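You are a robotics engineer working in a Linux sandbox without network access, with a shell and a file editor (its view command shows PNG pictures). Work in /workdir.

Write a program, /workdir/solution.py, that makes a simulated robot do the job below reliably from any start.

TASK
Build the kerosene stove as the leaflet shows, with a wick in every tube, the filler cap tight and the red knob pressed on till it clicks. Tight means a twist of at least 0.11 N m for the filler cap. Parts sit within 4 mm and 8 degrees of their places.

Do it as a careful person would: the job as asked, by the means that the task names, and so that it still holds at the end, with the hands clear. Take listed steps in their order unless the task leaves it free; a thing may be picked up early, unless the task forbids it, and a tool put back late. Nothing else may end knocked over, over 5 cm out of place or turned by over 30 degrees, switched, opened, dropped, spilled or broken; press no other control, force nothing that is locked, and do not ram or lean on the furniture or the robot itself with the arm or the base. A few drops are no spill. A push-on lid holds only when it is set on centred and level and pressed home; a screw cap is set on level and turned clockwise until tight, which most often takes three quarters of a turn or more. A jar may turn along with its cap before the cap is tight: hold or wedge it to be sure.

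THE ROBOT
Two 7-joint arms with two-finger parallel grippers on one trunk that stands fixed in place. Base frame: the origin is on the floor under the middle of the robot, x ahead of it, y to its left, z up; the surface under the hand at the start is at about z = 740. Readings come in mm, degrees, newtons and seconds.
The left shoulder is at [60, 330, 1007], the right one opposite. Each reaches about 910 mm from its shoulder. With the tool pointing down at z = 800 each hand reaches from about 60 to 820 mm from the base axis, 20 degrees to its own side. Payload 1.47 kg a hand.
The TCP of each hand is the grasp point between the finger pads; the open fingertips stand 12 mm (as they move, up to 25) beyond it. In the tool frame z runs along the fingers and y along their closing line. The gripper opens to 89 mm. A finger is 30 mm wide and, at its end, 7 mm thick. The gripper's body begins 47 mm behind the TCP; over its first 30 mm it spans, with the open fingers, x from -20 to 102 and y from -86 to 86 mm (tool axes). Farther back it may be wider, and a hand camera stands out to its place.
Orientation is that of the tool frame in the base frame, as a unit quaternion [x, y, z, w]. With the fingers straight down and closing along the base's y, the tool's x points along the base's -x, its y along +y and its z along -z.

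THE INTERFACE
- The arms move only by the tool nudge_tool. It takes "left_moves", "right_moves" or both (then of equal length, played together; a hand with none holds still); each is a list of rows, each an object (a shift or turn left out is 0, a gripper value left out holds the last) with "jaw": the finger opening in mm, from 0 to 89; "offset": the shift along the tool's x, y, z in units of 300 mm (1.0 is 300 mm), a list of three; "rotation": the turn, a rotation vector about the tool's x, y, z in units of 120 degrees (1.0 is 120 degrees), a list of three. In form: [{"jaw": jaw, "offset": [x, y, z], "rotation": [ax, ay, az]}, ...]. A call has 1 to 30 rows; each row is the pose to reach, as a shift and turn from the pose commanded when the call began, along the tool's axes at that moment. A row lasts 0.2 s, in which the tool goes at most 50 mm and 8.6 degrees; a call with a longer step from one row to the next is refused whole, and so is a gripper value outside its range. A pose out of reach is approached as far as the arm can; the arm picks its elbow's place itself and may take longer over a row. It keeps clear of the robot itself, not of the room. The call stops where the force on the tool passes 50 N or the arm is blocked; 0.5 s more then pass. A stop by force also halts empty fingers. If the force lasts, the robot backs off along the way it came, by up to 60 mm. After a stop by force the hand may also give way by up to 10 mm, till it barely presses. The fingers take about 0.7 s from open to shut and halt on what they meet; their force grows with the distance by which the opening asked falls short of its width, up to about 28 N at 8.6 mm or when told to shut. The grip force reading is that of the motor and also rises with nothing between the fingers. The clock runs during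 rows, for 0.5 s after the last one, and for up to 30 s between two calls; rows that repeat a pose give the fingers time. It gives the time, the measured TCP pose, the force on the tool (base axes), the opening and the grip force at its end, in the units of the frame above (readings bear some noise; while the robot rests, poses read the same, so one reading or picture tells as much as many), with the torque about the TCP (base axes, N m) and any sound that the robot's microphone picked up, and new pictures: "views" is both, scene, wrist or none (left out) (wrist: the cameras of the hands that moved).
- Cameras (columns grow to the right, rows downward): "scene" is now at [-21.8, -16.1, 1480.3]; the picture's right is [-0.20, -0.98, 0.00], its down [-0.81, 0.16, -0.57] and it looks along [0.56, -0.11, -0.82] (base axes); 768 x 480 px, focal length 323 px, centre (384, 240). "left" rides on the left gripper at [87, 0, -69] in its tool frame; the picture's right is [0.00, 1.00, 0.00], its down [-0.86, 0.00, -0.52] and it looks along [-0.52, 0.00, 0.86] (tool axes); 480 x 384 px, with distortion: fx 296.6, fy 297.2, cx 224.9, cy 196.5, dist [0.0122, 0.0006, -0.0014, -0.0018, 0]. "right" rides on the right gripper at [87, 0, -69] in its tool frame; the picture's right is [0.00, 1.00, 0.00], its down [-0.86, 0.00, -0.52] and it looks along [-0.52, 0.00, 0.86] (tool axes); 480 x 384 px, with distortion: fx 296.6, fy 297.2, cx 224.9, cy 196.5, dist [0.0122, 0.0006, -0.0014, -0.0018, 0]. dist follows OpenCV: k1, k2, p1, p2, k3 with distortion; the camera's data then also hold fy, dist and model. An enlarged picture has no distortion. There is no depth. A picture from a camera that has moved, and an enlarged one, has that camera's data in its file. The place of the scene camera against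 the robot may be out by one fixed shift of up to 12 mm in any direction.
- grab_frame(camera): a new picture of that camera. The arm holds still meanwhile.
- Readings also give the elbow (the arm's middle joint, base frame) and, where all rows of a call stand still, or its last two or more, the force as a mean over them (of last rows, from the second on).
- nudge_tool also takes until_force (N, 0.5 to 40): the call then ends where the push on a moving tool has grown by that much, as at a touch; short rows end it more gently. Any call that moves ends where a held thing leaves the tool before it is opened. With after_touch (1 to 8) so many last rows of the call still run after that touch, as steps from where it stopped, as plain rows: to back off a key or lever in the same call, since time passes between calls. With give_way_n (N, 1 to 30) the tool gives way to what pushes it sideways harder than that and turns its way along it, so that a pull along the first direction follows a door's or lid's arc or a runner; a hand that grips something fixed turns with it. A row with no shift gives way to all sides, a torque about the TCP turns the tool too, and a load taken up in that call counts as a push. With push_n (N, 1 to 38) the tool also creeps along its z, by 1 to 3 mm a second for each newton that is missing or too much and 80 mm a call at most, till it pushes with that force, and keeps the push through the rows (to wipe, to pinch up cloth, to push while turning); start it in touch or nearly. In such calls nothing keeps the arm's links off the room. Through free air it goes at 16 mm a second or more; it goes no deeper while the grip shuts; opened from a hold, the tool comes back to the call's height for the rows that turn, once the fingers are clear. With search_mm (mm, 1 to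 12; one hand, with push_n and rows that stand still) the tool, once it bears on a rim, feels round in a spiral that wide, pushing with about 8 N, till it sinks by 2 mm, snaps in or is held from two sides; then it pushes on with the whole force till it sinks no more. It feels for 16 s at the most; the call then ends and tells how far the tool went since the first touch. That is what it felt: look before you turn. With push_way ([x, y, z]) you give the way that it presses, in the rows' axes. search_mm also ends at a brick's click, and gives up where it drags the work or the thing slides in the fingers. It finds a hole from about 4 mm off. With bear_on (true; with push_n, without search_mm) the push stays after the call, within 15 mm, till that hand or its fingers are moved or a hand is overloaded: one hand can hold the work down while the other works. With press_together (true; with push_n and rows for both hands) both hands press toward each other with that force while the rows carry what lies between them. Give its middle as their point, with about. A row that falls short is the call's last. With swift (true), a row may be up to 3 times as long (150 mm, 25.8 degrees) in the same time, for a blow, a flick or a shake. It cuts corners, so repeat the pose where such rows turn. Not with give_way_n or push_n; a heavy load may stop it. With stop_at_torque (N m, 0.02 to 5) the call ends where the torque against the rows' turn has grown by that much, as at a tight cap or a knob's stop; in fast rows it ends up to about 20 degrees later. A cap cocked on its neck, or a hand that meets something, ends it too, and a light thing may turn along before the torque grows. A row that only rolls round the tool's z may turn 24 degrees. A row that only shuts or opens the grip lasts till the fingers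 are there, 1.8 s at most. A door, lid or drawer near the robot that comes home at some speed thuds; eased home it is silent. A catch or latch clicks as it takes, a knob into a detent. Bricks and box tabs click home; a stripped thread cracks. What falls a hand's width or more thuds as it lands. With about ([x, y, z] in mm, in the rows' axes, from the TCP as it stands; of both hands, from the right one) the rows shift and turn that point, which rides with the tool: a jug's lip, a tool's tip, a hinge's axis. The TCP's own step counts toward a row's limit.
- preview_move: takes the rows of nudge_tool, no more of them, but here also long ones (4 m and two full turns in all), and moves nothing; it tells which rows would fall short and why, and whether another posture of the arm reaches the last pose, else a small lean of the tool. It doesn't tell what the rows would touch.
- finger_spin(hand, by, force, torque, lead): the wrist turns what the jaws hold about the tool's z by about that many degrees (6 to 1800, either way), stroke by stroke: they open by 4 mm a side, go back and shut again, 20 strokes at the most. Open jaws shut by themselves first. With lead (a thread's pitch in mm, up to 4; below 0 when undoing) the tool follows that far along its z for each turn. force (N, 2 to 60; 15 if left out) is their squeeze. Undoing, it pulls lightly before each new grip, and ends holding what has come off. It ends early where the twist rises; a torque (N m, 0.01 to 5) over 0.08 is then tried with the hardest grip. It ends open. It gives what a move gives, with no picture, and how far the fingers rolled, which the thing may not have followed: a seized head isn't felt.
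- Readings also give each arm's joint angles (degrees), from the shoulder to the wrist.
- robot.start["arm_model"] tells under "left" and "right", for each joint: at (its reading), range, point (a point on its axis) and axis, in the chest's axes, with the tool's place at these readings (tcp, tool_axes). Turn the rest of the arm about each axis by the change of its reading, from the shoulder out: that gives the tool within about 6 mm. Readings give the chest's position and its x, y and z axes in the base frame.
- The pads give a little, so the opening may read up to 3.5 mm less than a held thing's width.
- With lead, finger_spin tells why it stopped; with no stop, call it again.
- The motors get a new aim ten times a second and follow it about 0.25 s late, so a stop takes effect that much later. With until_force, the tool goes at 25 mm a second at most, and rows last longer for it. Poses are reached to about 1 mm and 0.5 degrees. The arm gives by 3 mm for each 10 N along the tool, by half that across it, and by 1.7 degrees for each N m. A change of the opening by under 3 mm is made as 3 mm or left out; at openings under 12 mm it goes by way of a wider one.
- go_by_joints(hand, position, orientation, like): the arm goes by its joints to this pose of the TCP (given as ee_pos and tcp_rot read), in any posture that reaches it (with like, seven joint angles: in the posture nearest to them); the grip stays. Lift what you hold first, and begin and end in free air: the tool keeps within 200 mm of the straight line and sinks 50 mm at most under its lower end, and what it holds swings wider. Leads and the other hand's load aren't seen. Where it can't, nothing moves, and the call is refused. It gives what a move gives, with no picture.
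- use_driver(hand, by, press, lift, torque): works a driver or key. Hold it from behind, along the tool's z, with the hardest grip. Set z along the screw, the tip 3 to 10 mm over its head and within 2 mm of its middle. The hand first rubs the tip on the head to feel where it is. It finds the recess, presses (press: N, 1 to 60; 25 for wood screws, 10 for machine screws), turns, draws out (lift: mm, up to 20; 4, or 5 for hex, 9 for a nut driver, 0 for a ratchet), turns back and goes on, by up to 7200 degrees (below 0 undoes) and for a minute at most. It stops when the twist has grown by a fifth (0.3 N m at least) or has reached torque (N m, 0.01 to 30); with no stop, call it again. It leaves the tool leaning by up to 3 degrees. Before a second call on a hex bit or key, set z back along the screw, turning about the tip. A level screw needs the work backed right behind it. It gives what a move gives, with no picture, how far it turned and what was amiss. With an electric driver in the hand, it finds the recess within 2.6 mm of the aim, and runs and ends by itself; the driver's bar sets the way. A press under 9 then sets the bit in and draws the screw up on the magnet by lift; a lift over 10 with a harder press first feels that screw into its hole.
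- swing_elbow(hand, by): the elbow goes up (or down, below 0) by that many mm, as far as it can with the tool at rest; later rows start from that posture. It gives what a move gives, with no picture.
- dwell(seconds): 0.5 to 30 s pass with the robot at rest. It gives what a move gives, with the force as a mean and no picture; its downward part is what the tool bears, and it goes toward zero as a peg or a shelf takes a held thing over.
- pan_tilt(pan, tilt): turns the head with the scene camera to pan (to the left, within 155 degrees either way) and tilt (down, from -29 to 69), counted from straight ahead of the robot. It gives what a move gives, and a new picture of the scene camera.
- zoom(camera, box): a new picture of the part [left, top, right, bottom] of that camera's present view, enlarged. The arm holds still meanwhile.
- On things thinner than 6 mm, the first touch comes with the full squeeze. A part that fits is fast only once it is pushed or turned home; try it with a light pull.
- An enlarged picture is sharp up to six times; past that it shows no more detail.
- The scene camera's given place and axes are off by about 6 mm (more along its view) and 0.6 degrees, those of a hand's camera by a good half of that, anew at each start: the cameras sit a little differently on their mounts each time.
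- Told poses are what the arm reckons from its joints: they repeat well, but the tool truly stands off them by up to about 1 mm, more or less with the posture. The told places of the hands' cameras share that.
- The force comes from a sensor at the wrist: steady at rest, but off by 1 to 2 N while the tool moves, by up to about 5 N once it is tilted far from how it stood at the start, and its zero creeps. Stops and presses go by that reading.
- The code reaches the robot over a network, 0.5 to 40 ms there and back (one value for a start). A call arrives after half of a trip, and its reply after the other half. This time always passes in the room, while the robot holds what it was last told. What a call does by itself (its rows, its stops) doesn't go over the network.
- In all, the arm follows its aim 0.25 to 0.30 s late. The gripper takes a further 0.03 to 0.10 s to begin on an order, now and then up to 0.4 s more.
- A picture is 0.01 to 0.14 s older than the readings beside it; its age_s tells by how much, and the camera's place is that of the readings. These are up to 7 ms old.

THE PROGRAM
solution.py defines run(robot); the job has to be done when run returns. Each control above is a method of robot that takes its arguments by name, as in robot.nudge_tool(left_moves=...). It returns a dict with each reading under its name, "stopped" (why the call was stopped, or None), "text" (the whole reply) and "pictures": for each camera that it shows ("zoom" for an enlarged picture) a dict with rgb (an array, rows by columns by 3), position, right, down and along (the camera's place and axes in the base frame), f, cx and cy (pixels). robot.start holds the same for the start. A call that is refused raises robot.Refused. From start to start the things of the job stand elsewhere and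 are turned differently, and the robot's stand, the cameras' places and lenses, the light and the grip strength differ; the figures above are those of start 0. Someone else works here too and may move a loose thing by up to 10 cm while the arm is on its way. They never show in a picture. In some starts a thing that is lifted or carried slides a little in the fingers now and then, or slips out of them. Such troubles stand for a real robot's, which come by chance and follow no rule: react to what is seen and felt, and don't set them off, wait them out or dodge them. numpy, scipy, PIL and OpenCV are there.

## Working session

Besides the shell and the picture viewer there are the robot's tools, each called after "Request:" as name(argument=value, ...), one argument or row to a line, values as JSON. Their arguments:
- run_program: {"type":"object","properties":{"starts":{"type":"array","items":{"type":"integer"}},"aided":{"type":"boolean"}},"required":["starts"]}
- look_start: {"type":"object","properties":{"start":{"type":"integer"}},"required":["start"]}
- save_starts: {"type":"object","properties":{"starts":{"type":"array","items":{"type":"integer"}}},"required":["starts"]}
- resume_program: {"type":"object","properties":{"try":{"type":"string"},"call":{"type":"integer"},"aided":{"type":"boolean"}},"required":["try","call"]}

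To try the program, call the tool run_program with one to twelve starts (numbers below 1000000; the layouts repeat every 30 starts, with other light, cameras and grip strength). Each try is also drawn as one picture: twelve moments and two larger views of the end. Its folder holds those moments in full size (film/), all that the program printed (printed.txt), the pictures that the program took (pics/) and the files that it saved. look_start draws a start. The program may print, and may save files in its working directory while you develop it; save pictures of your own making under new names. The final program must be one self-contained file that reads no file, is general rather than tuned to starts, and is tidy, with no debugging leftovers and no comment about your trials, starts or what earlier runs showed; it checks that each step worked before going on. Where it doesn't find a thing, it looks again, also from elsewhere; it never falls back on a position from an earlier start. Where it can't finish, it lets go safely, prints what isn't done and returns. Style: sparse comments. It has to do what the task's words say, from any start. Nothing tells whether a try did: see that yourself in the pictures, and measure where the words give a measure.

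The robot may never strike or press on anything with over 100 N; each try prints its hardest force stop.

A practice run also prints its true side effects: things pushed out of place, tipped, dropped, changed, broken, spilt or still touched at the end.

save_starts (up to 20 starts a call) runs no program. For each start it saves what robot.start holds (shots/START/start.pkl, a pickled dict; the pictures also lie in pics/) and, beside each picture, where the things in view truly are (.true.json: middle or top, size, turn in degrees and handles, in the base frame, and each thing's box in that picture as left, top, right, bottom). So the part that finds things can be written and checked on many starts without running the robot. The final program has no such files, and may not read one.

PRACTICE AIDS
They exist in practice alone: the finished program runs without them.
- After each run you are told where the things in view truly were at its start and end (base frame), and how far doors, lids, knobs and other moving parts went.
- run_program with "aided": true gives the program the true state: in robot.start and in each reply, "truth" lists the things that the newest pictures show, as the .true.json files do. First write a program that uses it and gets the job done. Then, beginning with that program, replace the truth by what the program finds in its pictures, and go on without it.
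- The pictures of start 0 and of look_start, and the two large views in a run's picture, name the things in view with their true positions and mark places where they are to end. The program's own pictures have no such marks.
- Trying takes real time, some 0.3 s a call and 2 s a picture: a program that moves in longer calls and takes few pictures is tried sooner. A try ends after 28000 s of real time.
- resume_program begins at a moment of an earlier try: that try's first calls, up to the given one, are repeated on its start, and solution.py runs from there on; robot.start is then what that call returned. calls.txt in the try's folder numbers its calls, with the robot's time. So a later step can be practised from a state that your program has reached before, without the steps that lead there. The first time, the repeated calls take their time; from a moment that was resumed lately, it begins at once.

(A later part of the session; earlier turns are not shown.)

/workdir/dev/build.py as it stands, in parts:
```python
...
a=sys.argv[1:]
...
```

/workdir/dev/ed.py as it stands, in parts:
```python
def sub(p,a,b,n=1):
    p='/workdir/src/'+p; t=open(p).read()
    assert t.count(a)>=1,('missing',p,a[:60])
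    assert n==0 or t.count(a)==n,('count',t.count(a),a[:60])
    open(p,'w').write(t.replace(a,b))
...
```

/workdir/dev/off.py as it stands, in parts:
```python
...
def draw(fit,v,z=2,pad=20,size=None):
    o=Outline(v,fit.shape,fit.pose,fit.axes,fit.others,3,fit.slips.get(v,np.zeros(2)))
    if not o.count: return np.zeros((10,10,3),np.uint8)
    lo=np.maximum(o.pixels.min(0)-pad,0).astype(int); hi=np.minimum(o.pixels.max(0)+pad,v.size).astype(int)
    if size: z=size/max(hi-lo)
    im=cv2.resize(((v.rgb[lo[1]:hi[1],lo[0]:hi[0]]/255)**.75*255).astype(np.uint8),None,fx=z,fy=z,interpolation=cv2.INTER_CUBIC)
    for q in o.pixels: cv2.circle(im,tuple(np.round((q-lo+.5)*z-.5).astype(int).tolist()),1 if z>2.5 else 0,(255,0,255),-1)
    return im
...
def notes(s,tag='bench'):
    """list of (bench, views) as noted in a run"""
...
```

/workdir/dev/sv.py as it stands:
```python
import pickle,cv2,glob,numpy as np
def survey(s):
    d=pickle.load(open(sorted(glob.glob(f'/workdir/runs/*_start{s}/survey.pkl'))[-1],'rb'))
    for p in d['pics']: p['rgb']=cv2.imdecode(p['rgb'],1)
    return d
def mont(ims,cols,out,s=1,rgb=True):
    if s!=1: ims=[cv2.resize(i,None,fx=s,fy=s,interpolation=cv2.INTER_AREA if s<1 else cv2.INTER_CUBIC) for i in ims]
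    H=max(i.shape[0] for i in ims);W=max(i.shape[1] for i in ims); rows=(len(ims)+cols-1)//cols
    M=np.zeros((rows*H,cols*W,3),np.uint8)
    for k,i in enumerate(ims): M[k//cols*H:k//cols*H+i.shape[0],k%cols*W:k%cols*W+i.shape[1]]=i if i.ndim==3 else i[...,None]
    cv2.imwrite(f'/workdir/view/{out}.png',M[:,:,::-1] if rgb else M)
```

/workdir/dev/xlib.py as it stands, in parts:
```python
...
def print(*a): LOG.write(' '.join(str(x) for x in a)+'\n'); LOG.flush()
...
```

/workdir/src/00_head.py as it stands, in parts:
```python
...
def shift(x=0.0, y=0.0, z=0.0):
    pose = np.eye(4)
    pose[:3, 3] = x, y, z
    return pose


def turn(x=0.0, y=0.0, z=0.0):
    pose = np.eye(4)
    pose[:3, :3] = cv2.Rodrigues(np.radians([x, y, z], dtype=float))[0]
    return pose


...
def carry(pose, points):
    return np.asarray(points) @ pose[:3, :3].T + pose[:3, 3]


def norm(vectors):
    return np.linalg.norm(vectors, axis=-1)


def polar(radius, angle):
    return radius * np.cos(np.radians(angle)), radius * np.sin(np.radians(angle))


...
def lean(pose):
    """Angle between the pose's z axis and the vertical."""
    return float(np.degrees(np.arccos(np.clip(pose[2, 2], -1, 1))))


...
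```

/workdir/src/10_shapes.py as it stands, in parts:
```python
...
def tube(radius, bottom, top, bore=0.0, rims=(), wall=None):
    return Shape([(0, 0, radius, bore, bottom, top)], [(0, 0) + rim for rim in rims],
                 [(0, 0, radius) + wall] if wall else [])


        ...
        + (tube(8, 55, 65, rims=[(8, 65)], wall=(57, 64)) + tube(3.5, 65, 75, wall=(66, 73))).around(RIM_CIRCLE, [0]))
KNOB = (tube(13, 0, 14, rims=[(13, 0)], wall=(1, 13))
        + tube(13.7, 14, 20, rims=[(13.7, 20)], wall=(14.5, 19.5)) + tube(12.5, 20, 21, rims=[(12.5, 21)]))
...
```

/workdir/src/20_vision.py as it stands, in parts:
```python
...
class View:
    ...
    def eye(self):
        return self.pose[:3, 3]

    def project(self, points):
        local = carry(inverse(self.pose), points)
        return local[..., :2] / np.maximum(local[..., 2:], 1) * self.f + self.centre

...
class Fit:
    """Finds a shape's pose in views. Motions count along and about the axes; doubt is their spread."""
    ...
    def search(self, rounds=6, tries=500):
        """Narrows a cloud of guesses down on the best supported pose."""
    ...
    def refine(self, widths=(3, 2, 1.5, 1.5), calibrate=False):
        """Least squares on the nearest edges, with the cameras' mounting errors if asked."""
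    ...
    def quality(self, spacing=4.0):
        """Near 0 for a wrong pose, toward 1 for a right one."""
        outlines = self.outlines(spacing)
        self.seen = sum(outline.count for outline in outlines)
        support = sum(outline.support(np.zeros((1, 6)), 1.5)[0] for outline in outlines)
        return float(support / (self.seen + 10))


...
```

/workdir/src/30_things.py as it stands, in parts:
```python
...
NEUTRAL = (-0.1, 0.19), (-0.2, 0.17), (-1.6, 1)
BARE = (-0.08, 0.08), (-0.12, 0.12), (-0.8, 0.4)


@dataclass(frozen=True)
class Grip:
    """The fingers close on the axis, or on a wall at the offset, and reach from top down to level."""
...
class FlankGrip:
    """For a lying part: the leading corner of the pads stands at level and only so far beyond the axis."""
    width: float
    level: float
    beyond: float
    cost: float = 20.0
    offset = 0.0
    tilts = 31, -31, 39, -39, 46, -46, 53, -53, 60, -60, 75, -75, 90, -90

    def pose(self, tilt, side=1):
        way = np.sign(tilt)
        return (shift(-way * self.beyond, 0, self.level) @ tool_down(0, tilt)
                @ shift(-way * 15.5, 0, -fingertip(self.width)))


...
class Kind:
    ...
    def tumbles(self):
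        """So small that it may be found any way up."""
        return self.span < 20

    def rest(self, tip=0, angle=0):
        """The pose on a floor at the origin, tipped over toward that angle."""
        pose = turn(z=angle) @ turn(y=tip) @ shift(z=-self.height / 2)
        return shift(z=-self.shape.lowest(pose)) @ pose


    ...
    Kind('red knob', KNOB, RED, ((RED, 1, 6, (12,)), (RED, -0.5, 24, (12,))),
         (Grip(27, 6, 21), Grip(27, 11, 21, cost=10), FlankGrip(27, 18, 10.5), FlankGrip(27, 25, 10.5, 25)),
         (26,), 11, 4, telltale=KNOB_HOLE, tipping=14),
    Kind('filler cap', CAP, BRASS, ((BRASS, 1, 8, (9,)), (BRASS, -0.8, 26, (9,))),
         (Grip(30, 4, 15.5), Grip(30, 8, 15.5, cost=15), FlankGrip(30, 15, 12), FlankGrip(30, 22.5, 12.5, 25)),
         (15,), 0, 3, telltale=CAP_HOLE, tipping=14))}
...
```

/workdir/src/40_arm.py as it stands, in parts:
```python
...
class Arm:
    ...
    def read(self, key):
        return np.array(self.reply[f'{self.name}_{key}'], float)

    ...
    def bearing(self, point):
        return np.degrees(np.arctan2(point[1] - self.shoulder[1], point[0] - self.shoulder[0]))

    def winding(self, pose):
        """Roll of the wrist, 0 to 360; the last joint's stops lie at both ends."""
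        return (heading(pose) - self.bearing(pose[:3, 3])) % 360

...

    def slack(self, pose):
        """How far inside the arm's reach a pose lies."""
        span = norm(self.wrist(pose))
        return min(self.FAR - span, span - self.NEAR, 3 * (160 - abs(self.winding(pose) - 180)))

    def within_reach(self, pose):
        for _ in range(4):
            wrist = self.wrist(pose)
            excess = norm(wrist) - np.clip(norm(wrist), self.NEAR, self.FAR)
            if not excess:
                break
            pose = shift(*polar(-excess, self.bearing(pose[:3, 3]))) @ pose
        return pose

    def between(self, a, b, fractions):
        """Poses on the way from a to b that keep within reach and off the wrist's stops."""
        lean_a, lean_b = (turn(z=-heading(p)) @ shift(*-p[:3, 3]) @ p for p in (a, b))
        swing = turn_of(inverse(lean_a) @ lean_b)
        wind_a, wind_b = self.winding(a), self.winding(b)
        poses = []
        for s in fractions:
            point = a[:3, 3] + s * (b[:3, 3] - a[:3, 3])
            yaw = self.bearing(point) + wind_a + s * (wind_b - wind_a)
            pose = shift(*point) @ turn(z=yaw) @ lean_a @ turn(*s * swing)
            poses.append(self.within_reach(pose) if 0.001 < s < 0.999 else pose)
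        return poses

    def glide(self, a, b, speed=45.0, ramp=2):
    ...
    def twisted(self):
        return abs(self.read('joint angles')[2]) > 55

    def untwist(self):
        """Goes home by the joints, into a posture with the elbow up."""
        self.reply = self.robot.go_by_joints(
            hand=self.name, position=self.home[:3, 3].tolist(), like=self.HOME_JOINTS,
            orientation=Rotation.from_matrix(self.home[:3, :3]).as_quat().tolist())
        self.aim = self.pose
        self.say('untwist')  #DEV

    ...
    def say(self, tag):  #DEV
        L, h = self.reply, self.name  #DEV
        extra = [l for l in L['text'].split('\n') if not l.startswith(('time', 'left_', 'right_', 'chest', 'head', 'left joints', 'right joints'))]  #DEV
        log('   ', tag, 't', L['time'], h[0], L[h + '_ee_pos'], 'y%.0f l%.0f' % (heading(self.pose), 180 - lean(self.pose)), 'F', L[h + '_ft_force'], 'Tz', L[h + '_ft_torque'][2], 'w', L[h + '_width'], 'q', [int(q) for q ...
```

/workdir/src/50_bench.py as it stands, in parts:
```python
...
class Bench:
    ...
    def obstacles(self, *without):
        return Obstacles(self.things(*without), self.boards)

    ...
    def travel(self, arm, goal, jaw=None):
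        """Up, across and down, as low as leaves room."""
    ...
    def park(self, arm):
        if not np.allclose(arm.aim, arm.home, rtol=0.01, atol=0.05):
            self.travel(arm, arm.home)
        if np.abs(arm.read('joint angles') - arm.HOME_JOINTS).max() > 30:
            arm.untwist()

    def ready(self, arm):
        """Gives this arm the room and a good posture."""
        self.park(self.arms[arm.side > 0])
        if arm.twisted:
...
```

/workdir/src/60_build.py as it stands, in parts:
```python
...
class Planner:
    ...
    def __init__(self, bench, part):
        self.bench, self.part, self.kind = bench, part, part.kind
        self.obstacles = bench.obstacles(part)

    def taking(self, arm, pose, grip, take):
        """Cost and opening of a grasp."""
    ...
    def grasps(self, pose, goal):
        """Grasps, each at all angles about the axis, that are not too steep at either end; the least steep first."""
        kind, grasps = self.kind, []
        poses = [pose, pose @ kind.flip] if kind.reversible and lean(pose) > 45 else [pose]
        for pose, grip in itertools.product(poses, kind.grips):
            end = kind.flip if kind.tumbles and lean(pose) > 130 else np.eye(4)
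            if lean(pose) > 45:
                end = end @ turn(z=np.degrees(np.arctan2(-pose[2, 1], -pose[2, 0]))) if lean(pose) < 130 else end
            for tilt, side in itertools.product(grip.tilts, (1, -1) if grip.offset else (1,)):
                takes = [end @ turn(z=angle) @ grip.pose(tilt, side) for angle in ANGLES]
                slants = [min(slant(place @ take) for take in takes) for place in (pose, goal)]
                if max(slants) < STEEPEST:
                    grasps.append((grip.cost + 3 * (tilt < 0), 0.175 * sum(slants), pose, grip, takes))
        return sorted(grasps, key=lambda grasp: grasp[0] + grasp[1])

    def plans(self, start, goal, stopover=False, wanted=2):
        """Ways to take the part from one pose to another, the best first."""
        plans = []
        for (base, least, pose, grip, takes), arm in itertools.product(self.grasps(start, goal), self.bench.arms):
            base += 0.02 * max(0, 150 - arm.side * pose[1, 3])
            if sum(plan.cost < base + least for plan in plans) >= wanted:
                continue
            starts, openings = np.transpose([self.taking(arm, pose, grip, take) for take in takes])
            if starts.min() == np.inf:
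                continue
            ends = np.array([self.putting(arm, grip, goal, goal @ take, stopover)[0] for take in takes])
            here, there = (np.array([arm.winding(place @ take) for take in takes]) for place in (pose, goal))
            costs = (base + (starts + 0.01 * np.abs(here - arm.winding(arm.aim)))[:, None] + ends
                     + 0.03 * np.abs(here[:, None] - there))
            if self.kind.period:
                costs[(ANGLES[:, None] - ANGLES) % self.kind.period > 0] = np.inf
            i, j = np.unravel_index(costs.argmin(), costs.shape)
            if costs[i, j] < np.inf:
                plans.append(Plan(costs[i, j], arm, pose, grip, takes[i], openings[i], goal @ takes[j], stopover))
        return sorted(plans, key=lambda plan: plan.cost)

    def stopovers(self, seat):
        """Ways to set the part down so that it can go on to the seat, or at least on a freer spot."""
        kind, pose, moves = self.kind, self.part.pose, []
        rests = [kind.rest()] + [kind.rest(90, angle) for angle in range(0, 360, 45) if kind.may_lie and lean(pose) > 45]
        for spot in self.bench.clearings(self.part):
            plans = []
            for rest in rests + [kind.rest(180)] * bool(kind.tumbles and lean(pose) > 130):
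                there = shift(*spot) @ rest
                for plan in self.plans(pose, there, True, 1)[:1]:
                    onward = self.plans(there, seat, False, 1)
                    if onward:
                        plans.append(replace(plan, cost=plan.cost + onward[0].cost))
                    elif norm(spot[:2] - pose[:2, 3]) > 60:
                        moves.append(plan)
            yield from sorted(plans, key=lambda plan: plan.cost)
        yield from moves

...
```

View /workdir/view/a.png

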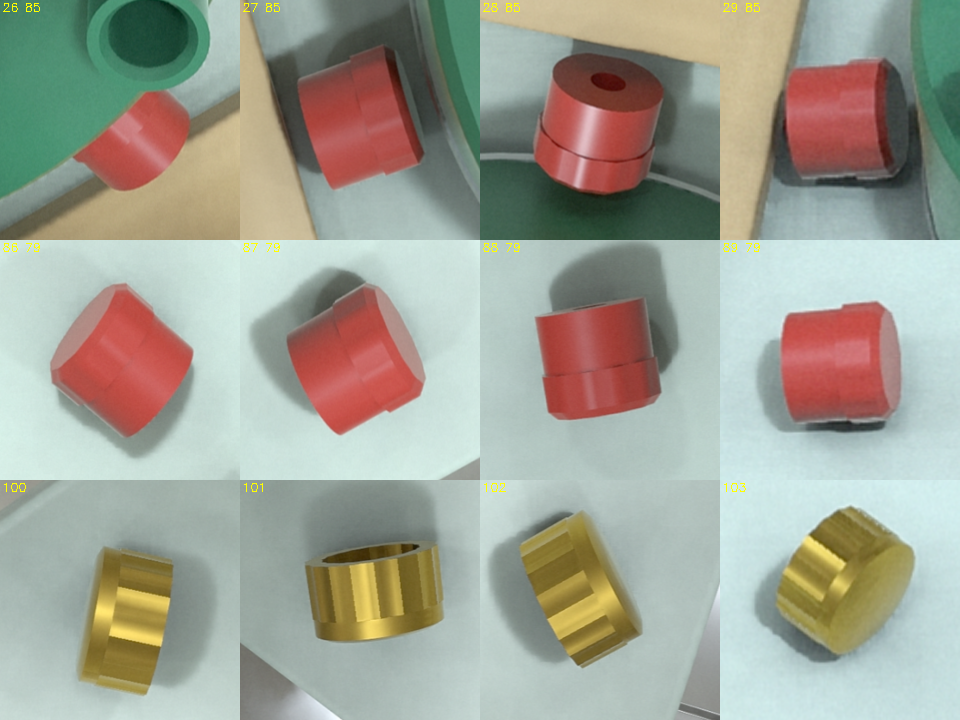

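```bash
cd /workdir && cat > dev/t13.py <<'E'
exec(open('dev/off.py').read())
sets=[]
for run,tag in (('016_start69','close'),('016_start72','close')):
  for b,vs in notes(run,tag):
    k=[p for p in b.loose if p.kind.name=='red knob']
    if not k: continue
    k=k[0]
    if norm(vs[0].project(k.middle)-vs[0].size/2)>100: continue
    sets.append((k.pose,vs,[b.tank]))
sets=[sets[0],sets[-2],sets[-1]]
def knob(r1,h1,r2,h2,r3,h3):
    return (tube(r1, 0, h1, rims=[(r1, 0)], wall=(1, h1-1))
        + tube(r2, h1, h2, rims=[(r2, h2),(r2,h1)], wall=(h1+.5, h2-.5)) + tube(r3, h2, h3, rims=[(r3, h3)]))
poses=[s[0] for s in sets]
def score(p,upd=False):
    t=[]
    for i,(pose,vs,oth) in enumerate(sets):
        f=Fit(knob(*p),poses[i],poses[i]@shift(z=10),[2,2,2,8,8,0],vs,oth)
        if upd: f.search()
        f.refine((6,4,3,2,2)); t.append(f.quality())
        if upd: poses[i]=f.pose
    return t
p=np.array([13,14,13.7,21,12,23.])
print(score(p,True))
for it,st in enumerate((1,.5,.5,.25,.25)):
    for i in range(6):
        c=[(sum(score(p+d*st*np.eye(6)[i]*(1 if i%2 else .5))),d) for d in (-1,0,1)]
        p=p+max(c)[1]*st*np.eye(6)[i]*(1 if i%2 else .5)
    print(p,np.round(score(p,it<3),2),[(round(lean(q),1),carry(q,[0,0,0]).round(1)) for q in poses])
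ims=[]
for i,(pose,vs,oth) in enumerate(sets):
    f=Fit(knob(*p),poses[i],poses[i]@shift(z=10),[2,2,2,8,8,0],vs,oth).refine((6,4,3,2,2))
    for v in vs:
        im=draw(f,v,size=240); o=np.zeros((242,242,3),np.uint8); o[:im.shape[0],:im.shape[1]]=im; ims.append(o)
M=np.vstack([np.hstack(ims[i:i+4]) for i in range(0,len(ims),4)])
cv2.imwrite('view/a.png',M[...,::-1])
E
python3 dev/t13.py
```

```text
[0.6185314192789816, 0.5647530188927283, 0.8191959124010986]
[13.  13.  13.7 21.  11.5 23. ] [0.7  0.64 0.82] [(83.3, array([724. , 154.1, 751.6])), (83.2, array([513.4, 137.6, 751.2])), (179.7, array([679.3, 120. , 761.9]))]
[13.  13.  13.7 21.  11.5 23. ] [0.7  0.64 0.82] [(83.3, array([724. , 154.1, 751.6])), (83.2, array([513.4, 137.6, 751.2])), (179.7, array([679.3, 120. , 762. ]))]
[13.  13.  13.7 21.  11.5 23. ] [0.7  0.64 0.82] [(83.3, array([724. , 154.1, 751.6])), (83.2, array([513.4, 137.6, 751.2])), (179.7, array([679.3, 120. , 762. ]))]
[13.   13.   13.82 21.   11.62 23.  ] [0.7  0.64 0.84] [(83.3, array([724. , 154.1, 751.6])), (83.2, array([513.4, 137.6, 751.2])), (179.7, array([679.3, 120. , 762. ]))]
[13.   13.   13.82 21.   11.62 23.  ] [0.7  0.64 0.84] [(83.3, array([724. , 154.1, 751.6])), (83.2, array([513.4, 137.6, 751.2])), (179.7, array([679.3, 120. , 762. ]))]
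```

View /workdir/view/a.png

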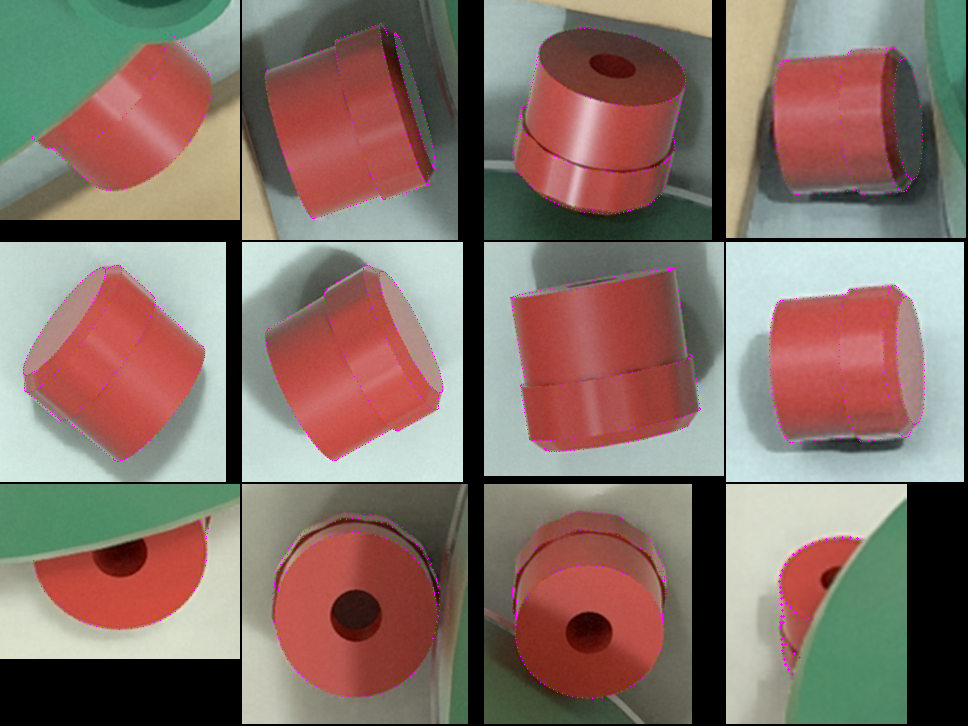

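```bash
cd /workdir && cat > dev/t14.py <<'E'
exec(open('dev/off.py').read())
sets=[]
for run,tag in (('016_start69','cap'),('016_start69','close'),('016_start72','close')):
  for b,vs in notes(run,tag):
    k=[p for p in b.loose if p.kind.name=='filler cap']
    if not k: continue
    k=k[0]
    if norm(vs[0].project(k.middle)-vs[0].size/2)>100: continue
    sets.append((k.pose,vs,[b.tank]))
print(len(sets))
def knob(r1,h1,r2,h2,r3,h3,r4):
    return (tube(r1, 0, h1, rims=[(r1, 0),(r1,h1),(r4,0)], wall=(1, h1-1))
        + tube(r2, h1, h2, rims=[(r2, h2)]) + tube(r3, h2, h3, rims=[(r3, h3)]))
poses=[s[0] for s in sets]
def score(p,upd=False):
    t=[]
    for i,(pose,vs,oth) in enumerate(sets):
        f=Fit(knob(*p),poses[i],poses[i]@shift(z=8),[3,3,3,8,8,0],vs,oth)
        if upd: f.search()
        f.refine((6,4,3,2,2)); t.append(f.quality())
        if upd: poses[i]=f.pose
    return t
p=np.array([15,12,14.5,15,13,16.,12])
print(score(p,True))
for it,st in enumerate((1,1,.5,.5,.25,.25)):
    for i in range(7):
        c=[(sum(score(p+d*st*np.eye(7)[i]*(1 if i%2 else .5))),d) for d in (-1,0,1)]
        p=p+max(c)[1]*st*np.eye(7)[i]*(1 if i%2 else .5)
    print(p,np.round(score(p,it<3),2),[(round(lean(q),1),carry(q,[0,0,0]).round(1)) for q in poses])
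ims=[]
for i,(pose,vs,oth) in enumerate(sets):
    f=Fit(knob(*p),poses[i],poses[i]@shift(z=10),[2,2,2,8,8,0],vs,oth).refine((6,4,3,2,2))
    for v in vs:
        im=draw(f,v,size=240); o=np.zeros((242,242,3),np.uint8); o[:im.shape[0],:im.shape[1]]=im; ims.append(o)
M=np.vstack([np.hstack(ims[i:i+4]) for i in range(0,len(ims),4)])
cv2.imwrite('view/a.png',M[...,::-1])
E
python3 dev/t14.py
```

```text
3
[0.464113100470735, 0.6554912011228015, 0.5983085825963674]
[15.  12.  15.  16.  13.5 15.  12.5] [0.62 0.79 0.77] [(87.0, array([513.3, -43.6, 757.4])), (5.4, array([556.1,  -2.7, 740.7])), (0.4, array([430.9, -32.8, 741.7]))]
[14.5 12.  14.5 16.  14.  15.  12. ] [0.64 0.79 0.79] [(87.0, array([513.5, -43.7, 758.8])), (7.7, array([555.5,  -2.2, 752.3])), (5.6, array([429.6, -32.7, 752. ]))]
[14.75 12.   14.75 16.   13.75 15.5  11.75] [0.65 0.8  0.78] [(87.4, array([513.7, -44.1, 756.3])), (5.6, array([556.1,  -2.4, 746.6])), (0.3, array([430.8, -32.7, 748.2]))]
[14.75 12.   14.75 16.   13.5  15.5  11.5 ] [0.66 0.8  0.78] [(87.4, array([513.7, -44.1, 756.3])), (5.6, array([556.1,  -2.4, 746.6])), (0.3, array([430.8, -32.7, 748.2]))]
[14.62 12.   14.75 16.   13.38 15.5  11.5 ] [0.66 0.8  0.79] [(87.4, array([513.7, -44.1, 756.3])), (5.6, array([556.1,  -2.4, 746.6])), (0.3, array([430.8, -32.7, 748.2]))]
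[14.62 12.   14.75 16.   13.25 15.5  11.5 ] [0.66 0.8  0.79] [(87.4, array([513.7, -44.1, 756.3])), (5.6, array([556.1,  -2.4, 746.6])), (0.3, array([430.8, -32.7, 748.2]))]
```

View /workdir/view/a.png

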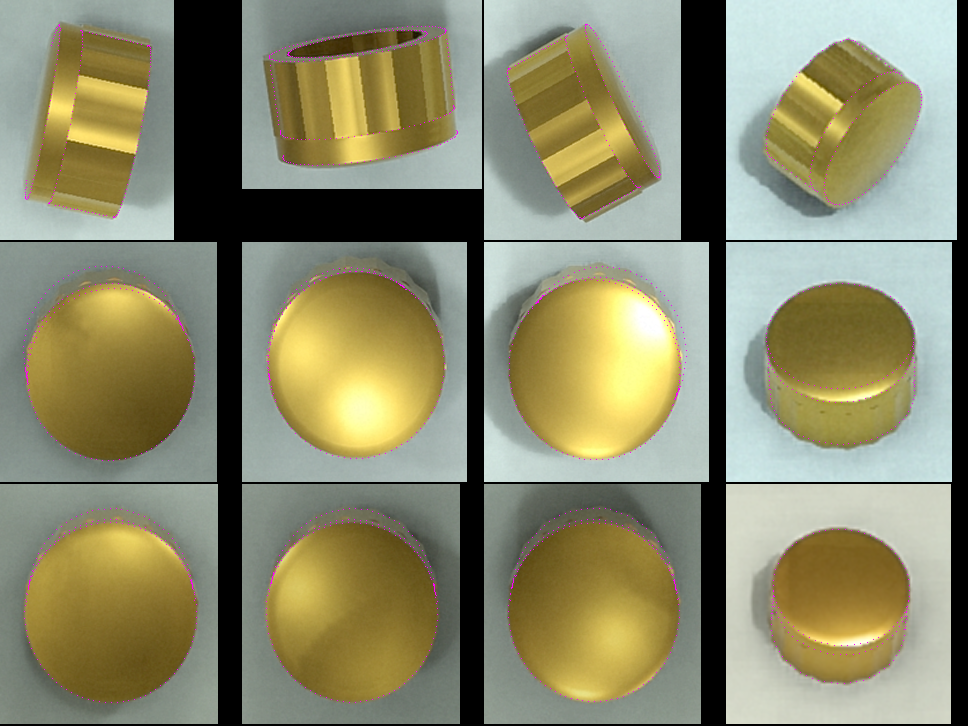

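```bash
cd /workdir && python3 - <<'E'
import sys; sys.path.insert(0,'dev')
from ed import *
between('10_shapes.py','KNOB = (','WICK = ','''KNOB = (tube(13, 0, 13, rims=[(13, 0)], wall=(1, 12)) + tube(11.6, 21, 23, rims=[(11.6, 23)])
        + tube(13.8, 13, 21, rims=[(13.8, 13), (13.8, 21)], wall=(13.5, 20.5)))
KNOB_HOLE = tube(13, 0, 21, rims=[(4, 0)])
CAP = tube(14.9, 0, 15.7, rims=[(14.7, 15.7), (14.9, 0)], wall=(1, 14))
CAP_HOLE = tube(14.9, 0, 15.7, rims=[(11.7, 0)])
''')
sub('30_things.py','''    cost: float = 20.0
    offset = 0.0
    tilts = 31, -31, 39, -39, 46, -46, 53, -53, 60, -60, 75, -75, 90, -90
''','''    cost: float = 20.0
    tilts: tuple = (31, -31, 39, -39, 46, -46, 53, -53, 60, -60, 75, -75, 90, -90)
    offset = 0.0
''')
sub('30_things.py','''(Grip(27, 6, 21), Grip(27, 11, 21, cost=10), FlankGrip(27, 18, 10.5), FlankGrip(27, 25, 10.5, 25)),''',
 '''(Grip(27, 6, 21), Grip(27, 11, 21, cost=10), FlankGrip(27, 18, 10), FlankGrip(27, 25, 10, 25, STEEP),
          FlankGrip(27, 25, 6, 35, STEEP[4:])),''')
sub('30_things.py','''(Grip(30, 4, 15.5), Grip(30, 8, 15.5, cost=15), FlankGrip(30, 15, 12), FlankGrip(30, 22.5, 12.5, 25)),''',
 '''(Grip(30, 4, 15.5), Grip(30, 8, 15.5, cost=15), FlankGrip(30, 15, 12), FlankGrip(30, 21, 12, 25, STEEP),
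          FlankGrip(30, 22, 7, 35, STEEP[4:])),''')
sub('30_things.py','''    tilts: tuple = (31, -31, 39, -39, 46, -46, 53, -53, 60, -60, 75, -75, 90, -90)''','''    tilts: tuple = (31, -31, 39, -39) + STEEP''')
sub('30_things.py','''BARE = (-0.08, 0.08), (-0.12, 0.12), (-0.8, 0.4)
''','''BARE = (-0.08, 0.08), (-0.12, 0.12), (-0.8, 0.4)

STEEP = 46, -46, 53, -53, 60, -60, 75, -75, 90, -90
''')
between('40_arm.py','    def slack(','    def within_reach','''    def bend(self, pose):
        """Angle by which the tool points below the forearm's axis; near 0 the wrist may flip over."""
        wrist = self.wrist(pose)
        span = norm(wrist)
        at_wrist = np.arccos(min(1, (span ** 2 + self.FORE ** 2 - self.UPPER ** 2) / (2 * span * self.FORE)))
        pitch = np.arcsin(wrist[2] / span) - at_wrist - np.radians(12.7)
        return np.degrees(np.arcsin(pose[:3, 2] @ np.r_[wrist[:2] / norm(wrist[:2]) * np.sin(pitch), -np.cos(pitch)]))

    def slack(self, pose):
        """How far inside the arm's reach a pose lies."""
        span = norm(self.wrist(pose))
        if not self.NEAR < span < self.FAR:
            return min(self.FAR - span, span - self.NEAR)
        return min(self.FAR - span, span - self.NEAR, 3 * (160 - abs(self.winding(pose) - 180)), 3 * self.bend(pose))

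''')
sub('40_arm.py','''        poses = []
        for s in fractions:
            point = a[:3, 3] + s * (b[:3, 3] - a[:3, 3])
            yaw = self.bearing(point) + wind_a + s * (wind_b - wind_a)
            pose = shift(*point) @ turn(z=yaw) @ lean_a @ turn(*s * swing)
            poses.append(self.within_reach(pose) if 0.001 < s < 0.999 else pose)
        return poses
''','''        least_bend, poses = min(25, self.bend(a), self.bend(b)), []
        for s in fractions:
            point = a[:3, 3] + s * (b[:3, 3] - a[:3, 3])
            yaw = self.bearing(point) + wind_a + s * (wind_b - wind_a)
            pose = shift(*point) @ turn(z=yaw) @ lean_a @ turn(*s * swing)
            if 0.001 < s < 0.999:
                lack = max(0, least_bend - self.bend(pose))
                pose = shift(*point) @ turn(*polar(lack, self.bearing(point) + 90)) @ shift(*-point) @ pose
                pose = self.within_reach(pose)
            poses.append(pose)
        return poses
''')
sub('40_arm.py','''        """Poses on the way from a to b that keep within reach and off the wrist's stops."""''','''        """Poses on the way from a to b that keep within reach, and the wrist bent and off its stops."""''')
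sub('40_arm.py','''        return abs(self.read('joint angles')[2]) > 55''','''        joints = self.read('joint angles')
        return abs(joints[2]) > 55 or abs(joints[4]) > 110 or joints[5] < 0''')
sub('50_bench.py','''            self.travel(arm, arm.home)
        if np''','''            try:
                self.travel(arm, arm.home)
            except Trouble:
                if arm.aim[2, 3] < 1020:
                    raise
                return arm.untwist()
        if np''')
between('60_build.py','        poses = [pose, pose @ kind.flip] if','            for tilt, side in','''        either_end = [np.eye(4), kind.flip] if lean(pose) > 45 else [np.eye(4)]
        poses = [pose @ end for end in either_end[:1 + kind.reversible]]
        for pose, end, grip in itertools.product(poses, either_end[:1 + kind.tumbles], kind.grips):
            if 45 < lean(pose) < 135:
                end = end @ turn(z=np.angle((pose @ end)[2, :2] @ [1, 1j], deg=True))
''')
sub('60_build.py','''            starts, openings = np.transpose([self.taking(arm, pose, grip, take) for take in takes])
''','''            key = arm, grip, (pose @ takes[0]).tobytes()
            if key not in self.takings:
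                self.takings[key] = np.transpose([self.taking(arm, pose, grip, take) for take in takes])
            starts, openings = self.takings[key]
''')
sub('60_build.py','''        self.obstacles = bench.obstacles(part)
''','''        self.obstacles = bench.obstacles(part)
        self.takings = {}
''')
sub('30_things.py','''        return self.span < 20''','''        return bool(self.span < 20)''')
sub('60_build.py',"[kind.rest(180)] * bool(kind.tumbles and lean(pose) > 130)","[kind.rest(180)] * (kind.tumbles and lean(pose) > 130)")
sub('40_arm.py',"""'q', [int(q) for q in L[h + '_joint angles']],""","""'q', [int(q) for q in L[h + '_joint angles']], 'b%.0f' % self.bend(self.pose),""")
E
python3 dev/build.py src/*.py dev/p_capflip.py
```

```text
2055 lines
```

Request:
run_program(
  starts=[72,69,52,51],
)

```text
start 72: the program crashed; ended at 388 s after 185 calls; force stops 0; side effects: none; picture: runs/017_start72/film.png
truly, at the start (base frame, mm): stove tank middle [615.0, 10.0, 790.0], turned -90.0 degrees; wick middle [463.0, 399.0, 776.0], turned -87.0 degrees; wick middle [465.0, 359.0, 776.0], turned -87.0 degrees; wick middle [466.0, 319.0, 776.0], turned -87.0 degrees; wick middle [468.0, 279.0, 776.0], turned -87.0 degrees; wick middle [470.0, 239.0, 776.0], turned -87.0 degrees; wick middle [505.0, 401.0, 776.0], turned -87.0 degrees; wick middle [507.0, 361.0, 776.0], turned -87.0 degrees; wick middle [508.0, 321.0, 776.0], turned -87.0 degrees; wick middle [510.0, 281.0, 776.0], turned -87.0 degrees; wick middle [512.0, 241.0, 776.0], turned -87.0 degrees; inner sleeve middle [739.0, -183.0, 791.0], turned -17.0 degrees; outer sleeve middle [428.0, -278.0, 799.0], turned 105.0 degrees; heat shield middle [767.0, -341.0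, 804.0], turned 61.0 degrees; flame spreader middle [604.0, -193.0, 762.0], turned -89.0 degrees; stove leg middle [441.0, -186.0, 818.0], turned -89.0 degrees
truly, at the end (base frame, mm): stove tank middle [615.0, 10.0, 790.0], turned -90.0 degrees; wick middle [463.0, 399.0, 776.0], turned -87.0 degrees; wick middle [465.0, 359.0, 776.0], turned -87.0 degrees; wick middle [466.0, 319.0, 776.0], turned -87.0 degrees; wick middle [468.0, 279.0, 776.0], turned -87.0 degrees; wick middle [470.0, 239.0, 776.0], turned -87.0 degrees; wick middle [505.0, 401.0, 776.0], turned -87.0 degrees; wick middle [507.0, 361.0, 776.0], turned -87.0 degrees; wick middle [508.0, 321.0, 776.0], turned -87.0 degrees; wick middle [510.0, 281.0, 776.0], turned -87.0 degrees; wick middle [512.0, 241.0, 776.0], turned -87.0 degrees; inner sleeve middle [739.0, -183.0, 791.0], turned -17.0 degrees; outer sleeve middle [428.0, -278.0, 799.0], turned 105.0 degrees; heat shield middle [767.0, -341.0, 804.0], turned 61.0 degrees; flame spreader middle [604.0, -193.0, 762.0], turned -89.0 degrees; stove leg middle [441.0, -186.0, 818.0], turned -89.0 degrees
Traceback (most recent call last):
  File "solution.py", line 2048, in run
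    plan = min((p for r in rests for p in pl.plans(cap.pose, shift(*spot) @ r, True, 1)), key=lambda p: p.cost)
ValueError: min() iterable argument is empty

start 69: the program crashed; ended at 296 s after 137 calls; force stops 0; side effects: none; picture: runs/017_start69/film.png
truly, at the start (base frame, mm): stove tank middle [723.0, 12.0, 790.0], turned -90.0 degrees; wick middle [552.0, 411.0, 776.0], turned -93.0 degrees; wick middle [550.0, 371.0, 776.0], turned -93.0 degrees; wick middle [547.0, 331.0, 776.0], turned -93.0 degrees; wick middle [545.0, 291.0, 776.0], turned -93.0 degrees; wick middle [542.0, 251.0, 776.0], turned -93.0 degrees; wick middle [594.0, 408.0, 776.0], turned -93.0 degrees; wick middle [592.0, 369.0, 776.0], turned -93.0 degrees; wick middle [589.0, 329.0, 776.0], turned -93.0 degrees; wick middle [587.0, 289.0, 776.0], turned -93.0 degrees; wick middle [584.0, 249.0, 776.0], turned -93.0 degrees; inner sleeve middle [855.0, -164.0, 788.0], turned -53.0 degrees; outer sleeve middle [563.0, -367.0, 799.0], turned -161.0 degrees; heat shield middle [756.0, -390.0, 806.0], turned 25.0 degrees; flame spreader middle [712.0, -214.0, 762.0], turned 147.0 degrees; stove leg middle [550.0, -180.0, 818.0], turned -90.0 degrees
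truly, at the end (base frame, mm): stove tank middle [723.0, 12.0, 790.0], turned -90.0 degrees; wick middle [552.0, 411.0, 776.0], turned -93.0 degrees; wick middle [550.0, 371.0, 776.0], turned -93.0 degrees; wick middle [547.0, 331.0, 776.0], turned -93.0 degrees; wick middle [545.0, 291.0, 776.0], turned -93.0 degrees; wick middle [542.0, 251.0, 776.0], turned -93.0 degrees; wick middle [594.0, 408.0, 776.0], turned -93.0 degrees; wick middle [592.0, 369.0, 776.0], turned -93.0 degrees; wick middle [589.0, 329.0, 776.0], turned -93.0 degrees; wick middle [587.0, 289.0, 776.0], turned -93.0 degrees; wick middle [584.0, 249.0, 776.0], turned -93.0 degrees; inner sleeve middle [855.0, -164.0, 788.0], turned -53.0 degrees; outer sleeve middle [563.0, -367.0, 799.0], turned -161.0 degrees; heat shield middle [756.0, -390.0, 806.0], turned 25.0 degrees; flame spreader middle [712.0, -214.0, 762.0], turned 147.0 degrees; stove leg middle [550.0, -180.0, 818.0], turned -90.0 degrees
Traceback (most recent call last):
  File "solution.py", line 2048, in run
    plan = min((p for r in rests for p in pl.plans(cap.pose, shift(*spot) @ r, True, 1)), key=lambda p: p.cost)
ValueError: min() iterable argument is empty

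start 52: the program crashed; ended at 1890 s after 845 calls; force stops 0; side effects: stove knob on the floor; picture: runs/017_start52/film.png
truly, at the start (base frame, mm): stove tank middle [526.0, 48.0, 790.0], turned -83.0 degrees; wick middle [418.0, 454.0, 776.0], turned -90.0 degrees; wick middle [418.0, 414.0, 776.0], turned -90.0 degrees; wick middle [418.0, 374.0, 776.0], turned -90.0 degrees; wick middle [418.0, 334.0, 776.0], turned -90.0 degrees; wick middle [418.0, 294.0, 776.0], turned -90.0 degrees; wick middle [460.0, 454.0, 776.0], turned -90.0 degrees; wick middle [460.0, 414.0, 776.0], turned -90.0 degrees; wick middle [460.0, 374.0, 776.0], turned -90.0 degrees; wick middle [460.0, 334.0, 776.0], turned -90.0 degrees; wick middle [460.0, 294.0, 776.0], turned -90.0 degrees; inner sleeve middle [735.0, -29.0, 782.0], turned -130.0 degrees; outer sleeve middle [433.0, -386.0, 798.0], turned -3.0 degrees; heat shield middle [654.0, -350.0, 805.0], turned -163.0 degrees; flame spreader middle [563.0, -140.0, 762.0], turned -90.0 degrees; stove leg middle [400.0, -130.0, 818.0], turned -90.0 degrees
truly, at the end (base frame, mm): stove tank middle [526.0, 48.0, 790.0], turned -83.0 degrees; wick middle [418.0, 454.0, 776.0], turned -90.0 degrees; wick middle [418.0, 414.0, 776.0], turned -90.0 degrees; wick middle [418.0, 374.0, 776.0], turned -90.0 degrees; wick middle [418.0, 334.0, 776.0], turned -90.0 degrees; wick middle [418.0, 294.0, 776.0], turned -90.0 degrees; wick middle [460.0, 454.0, 776.0], turned -90.0 degrees; wick middle [460.0, 414.0, 776.0], turned -90.0 degrees; wick middle [460.0, 374.0, 776.0], turned -90.0 degrees; wick middle [460.0, 334.0, 776.0], turned -90.0 degrees; wick middle [460.0, 294.0, 776.0], turned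 -90.0 degrees; inner sleeve middle [735.0, -29.0, 782.0], turned -130.0 degrees; outer sleeve middle [433.0, -386.0, 798.0], turned -3.0 degrees; heat shield middle [654.0, -350.0, 805.0], turned -163.0 degrees; flame spreader middle [563.0, -140.0, 762.0], turned -90.0 degrees; stove leg middle [400.0, -130.0, 818.0], turned -90.0 degrees
Trying again: the red knob is not where it was.
Trying again: no red knob is to be seen.
Trying again: no red knob is to be seen.
Trying again: no red knob is to be seen.
Trying again: no red knob is to be seen.
Trying again: no red knob is to be seen.
Trying again: no red knob is to be seen.
Traceback (most recent call last):
  File "solution.py", line 2040, in run
    b.persist(functools.partial(b.mount, KINDS['red knob']), KINDS['red knob'])
    ~~~~~~~~~^^^^^^^^^^^^^^^^^^^^^^^^^^^^^^^^^^^^^^^^^^^^^^^^^^^^^^^^^^^^^^^^^^
  File "solution.py", line 1696, in persist
    raise Trouble('it failed again and again')
<run_path>.Trouble: it failed again and again

start 51: the program crashed; ended at 256 s after 129 calls; force stops 0; side effects: none; picture: runs/017_start51/film.png
truly, at the start (base frame, mm): stove tank middle [468.0, -29.0, 790.0], turned -90.0 degrees; wick middle [308.0, 362.0, 776.0], turned -91.0 degrees; wick middle [307.0, 322.0, 776.0], turned -91.0 degrees; wick middle [306.0, 282.0, 776.0], turned -91.0 degrees; wick middle [305.0, 242.0, 776.0], turned -91.0 degrees; wick middle [304.0, 202.0, 776.0], turned -91.0 degrees; wick middle [350.0, 361.0, 776.0], turned -91.0 degrees; wick middle [349.0, 321.0, 776.0], turned -91.0 degrees; wick middle [348.0, 281.0, 776.0], turned -91.0 degrees; wick middle [347.0, 241.0, 776.0], turned -91.0 degrees; wick middle [346.0, 201.0, 776.0], turned -91.0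 degrees; inner sleeve middle [559.0, -262.0, 791.0], turned -90.0 degrees; outer sleeve middle [294.0, -386.0, 799.0], turned 27.0 degrees; heat shield middle [531.0, -423.0, 806.0], turned 75.0 degrees; flame spreader middle [465.0, -253.0, 762.0], turned 32.0 degrees; stove leg middle [295.0, -225.0, 818.0], turned -90.0 degrees
truly, at the end (base frame, mm): stove tank middle [468.0, -29.0, 790.0], turned -90.0 degrees; wick middle [308.0, 362.0, 776.0], turned -91.0 degrees; wick middle [307.0, 322.0, 776.0], turned -91.0 degrees; wick middle [306.0, 282.0, 776.0], turned -91.0 degrees; wick middle [305.0, 242.0, 776.0], turned -91.0 degrees; wick middle [304.0, 202.0, 776.0], turned -91.0 degrees; wick middle [350.0, 361.0, 776.0], turned -91.0 degrees; wick middle [349.0, 321.0, 776.0], turned -91.0 degrees; wick middle [348.0, 281.0, 776.0], turned -91.0 degrees; wick middle [347.0, 241.0, 776.0], turned -91.0 degrees; wick middle [346.0, 201.0, 776.0], turned -91.0 degrees; inner sleeve middle [559.0, -262.0, 791.0], turned -90.0 degrees; outer sleeve middle [294.0, -386.0, 799.0], turned 27.0 degrees; heat shield middle [531.0, -423.0, 806.0], turned 75.0 degrees; flame spreader middle [465.0, -253.0, 762.0], turned 32.0 degrees; stove leg middle [295.0, -225.0, 818.0], turned -90.0 degrees
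Traceback (most recent call last):
  File "solution.py", line 2048, in run
    plan = min((p for r in rests for p in pl.plans(cap.pose, shift(*spot) @ r, True, 1)), key=lambda p: p.cost)
ValueError: min() iterable argument is empty
```

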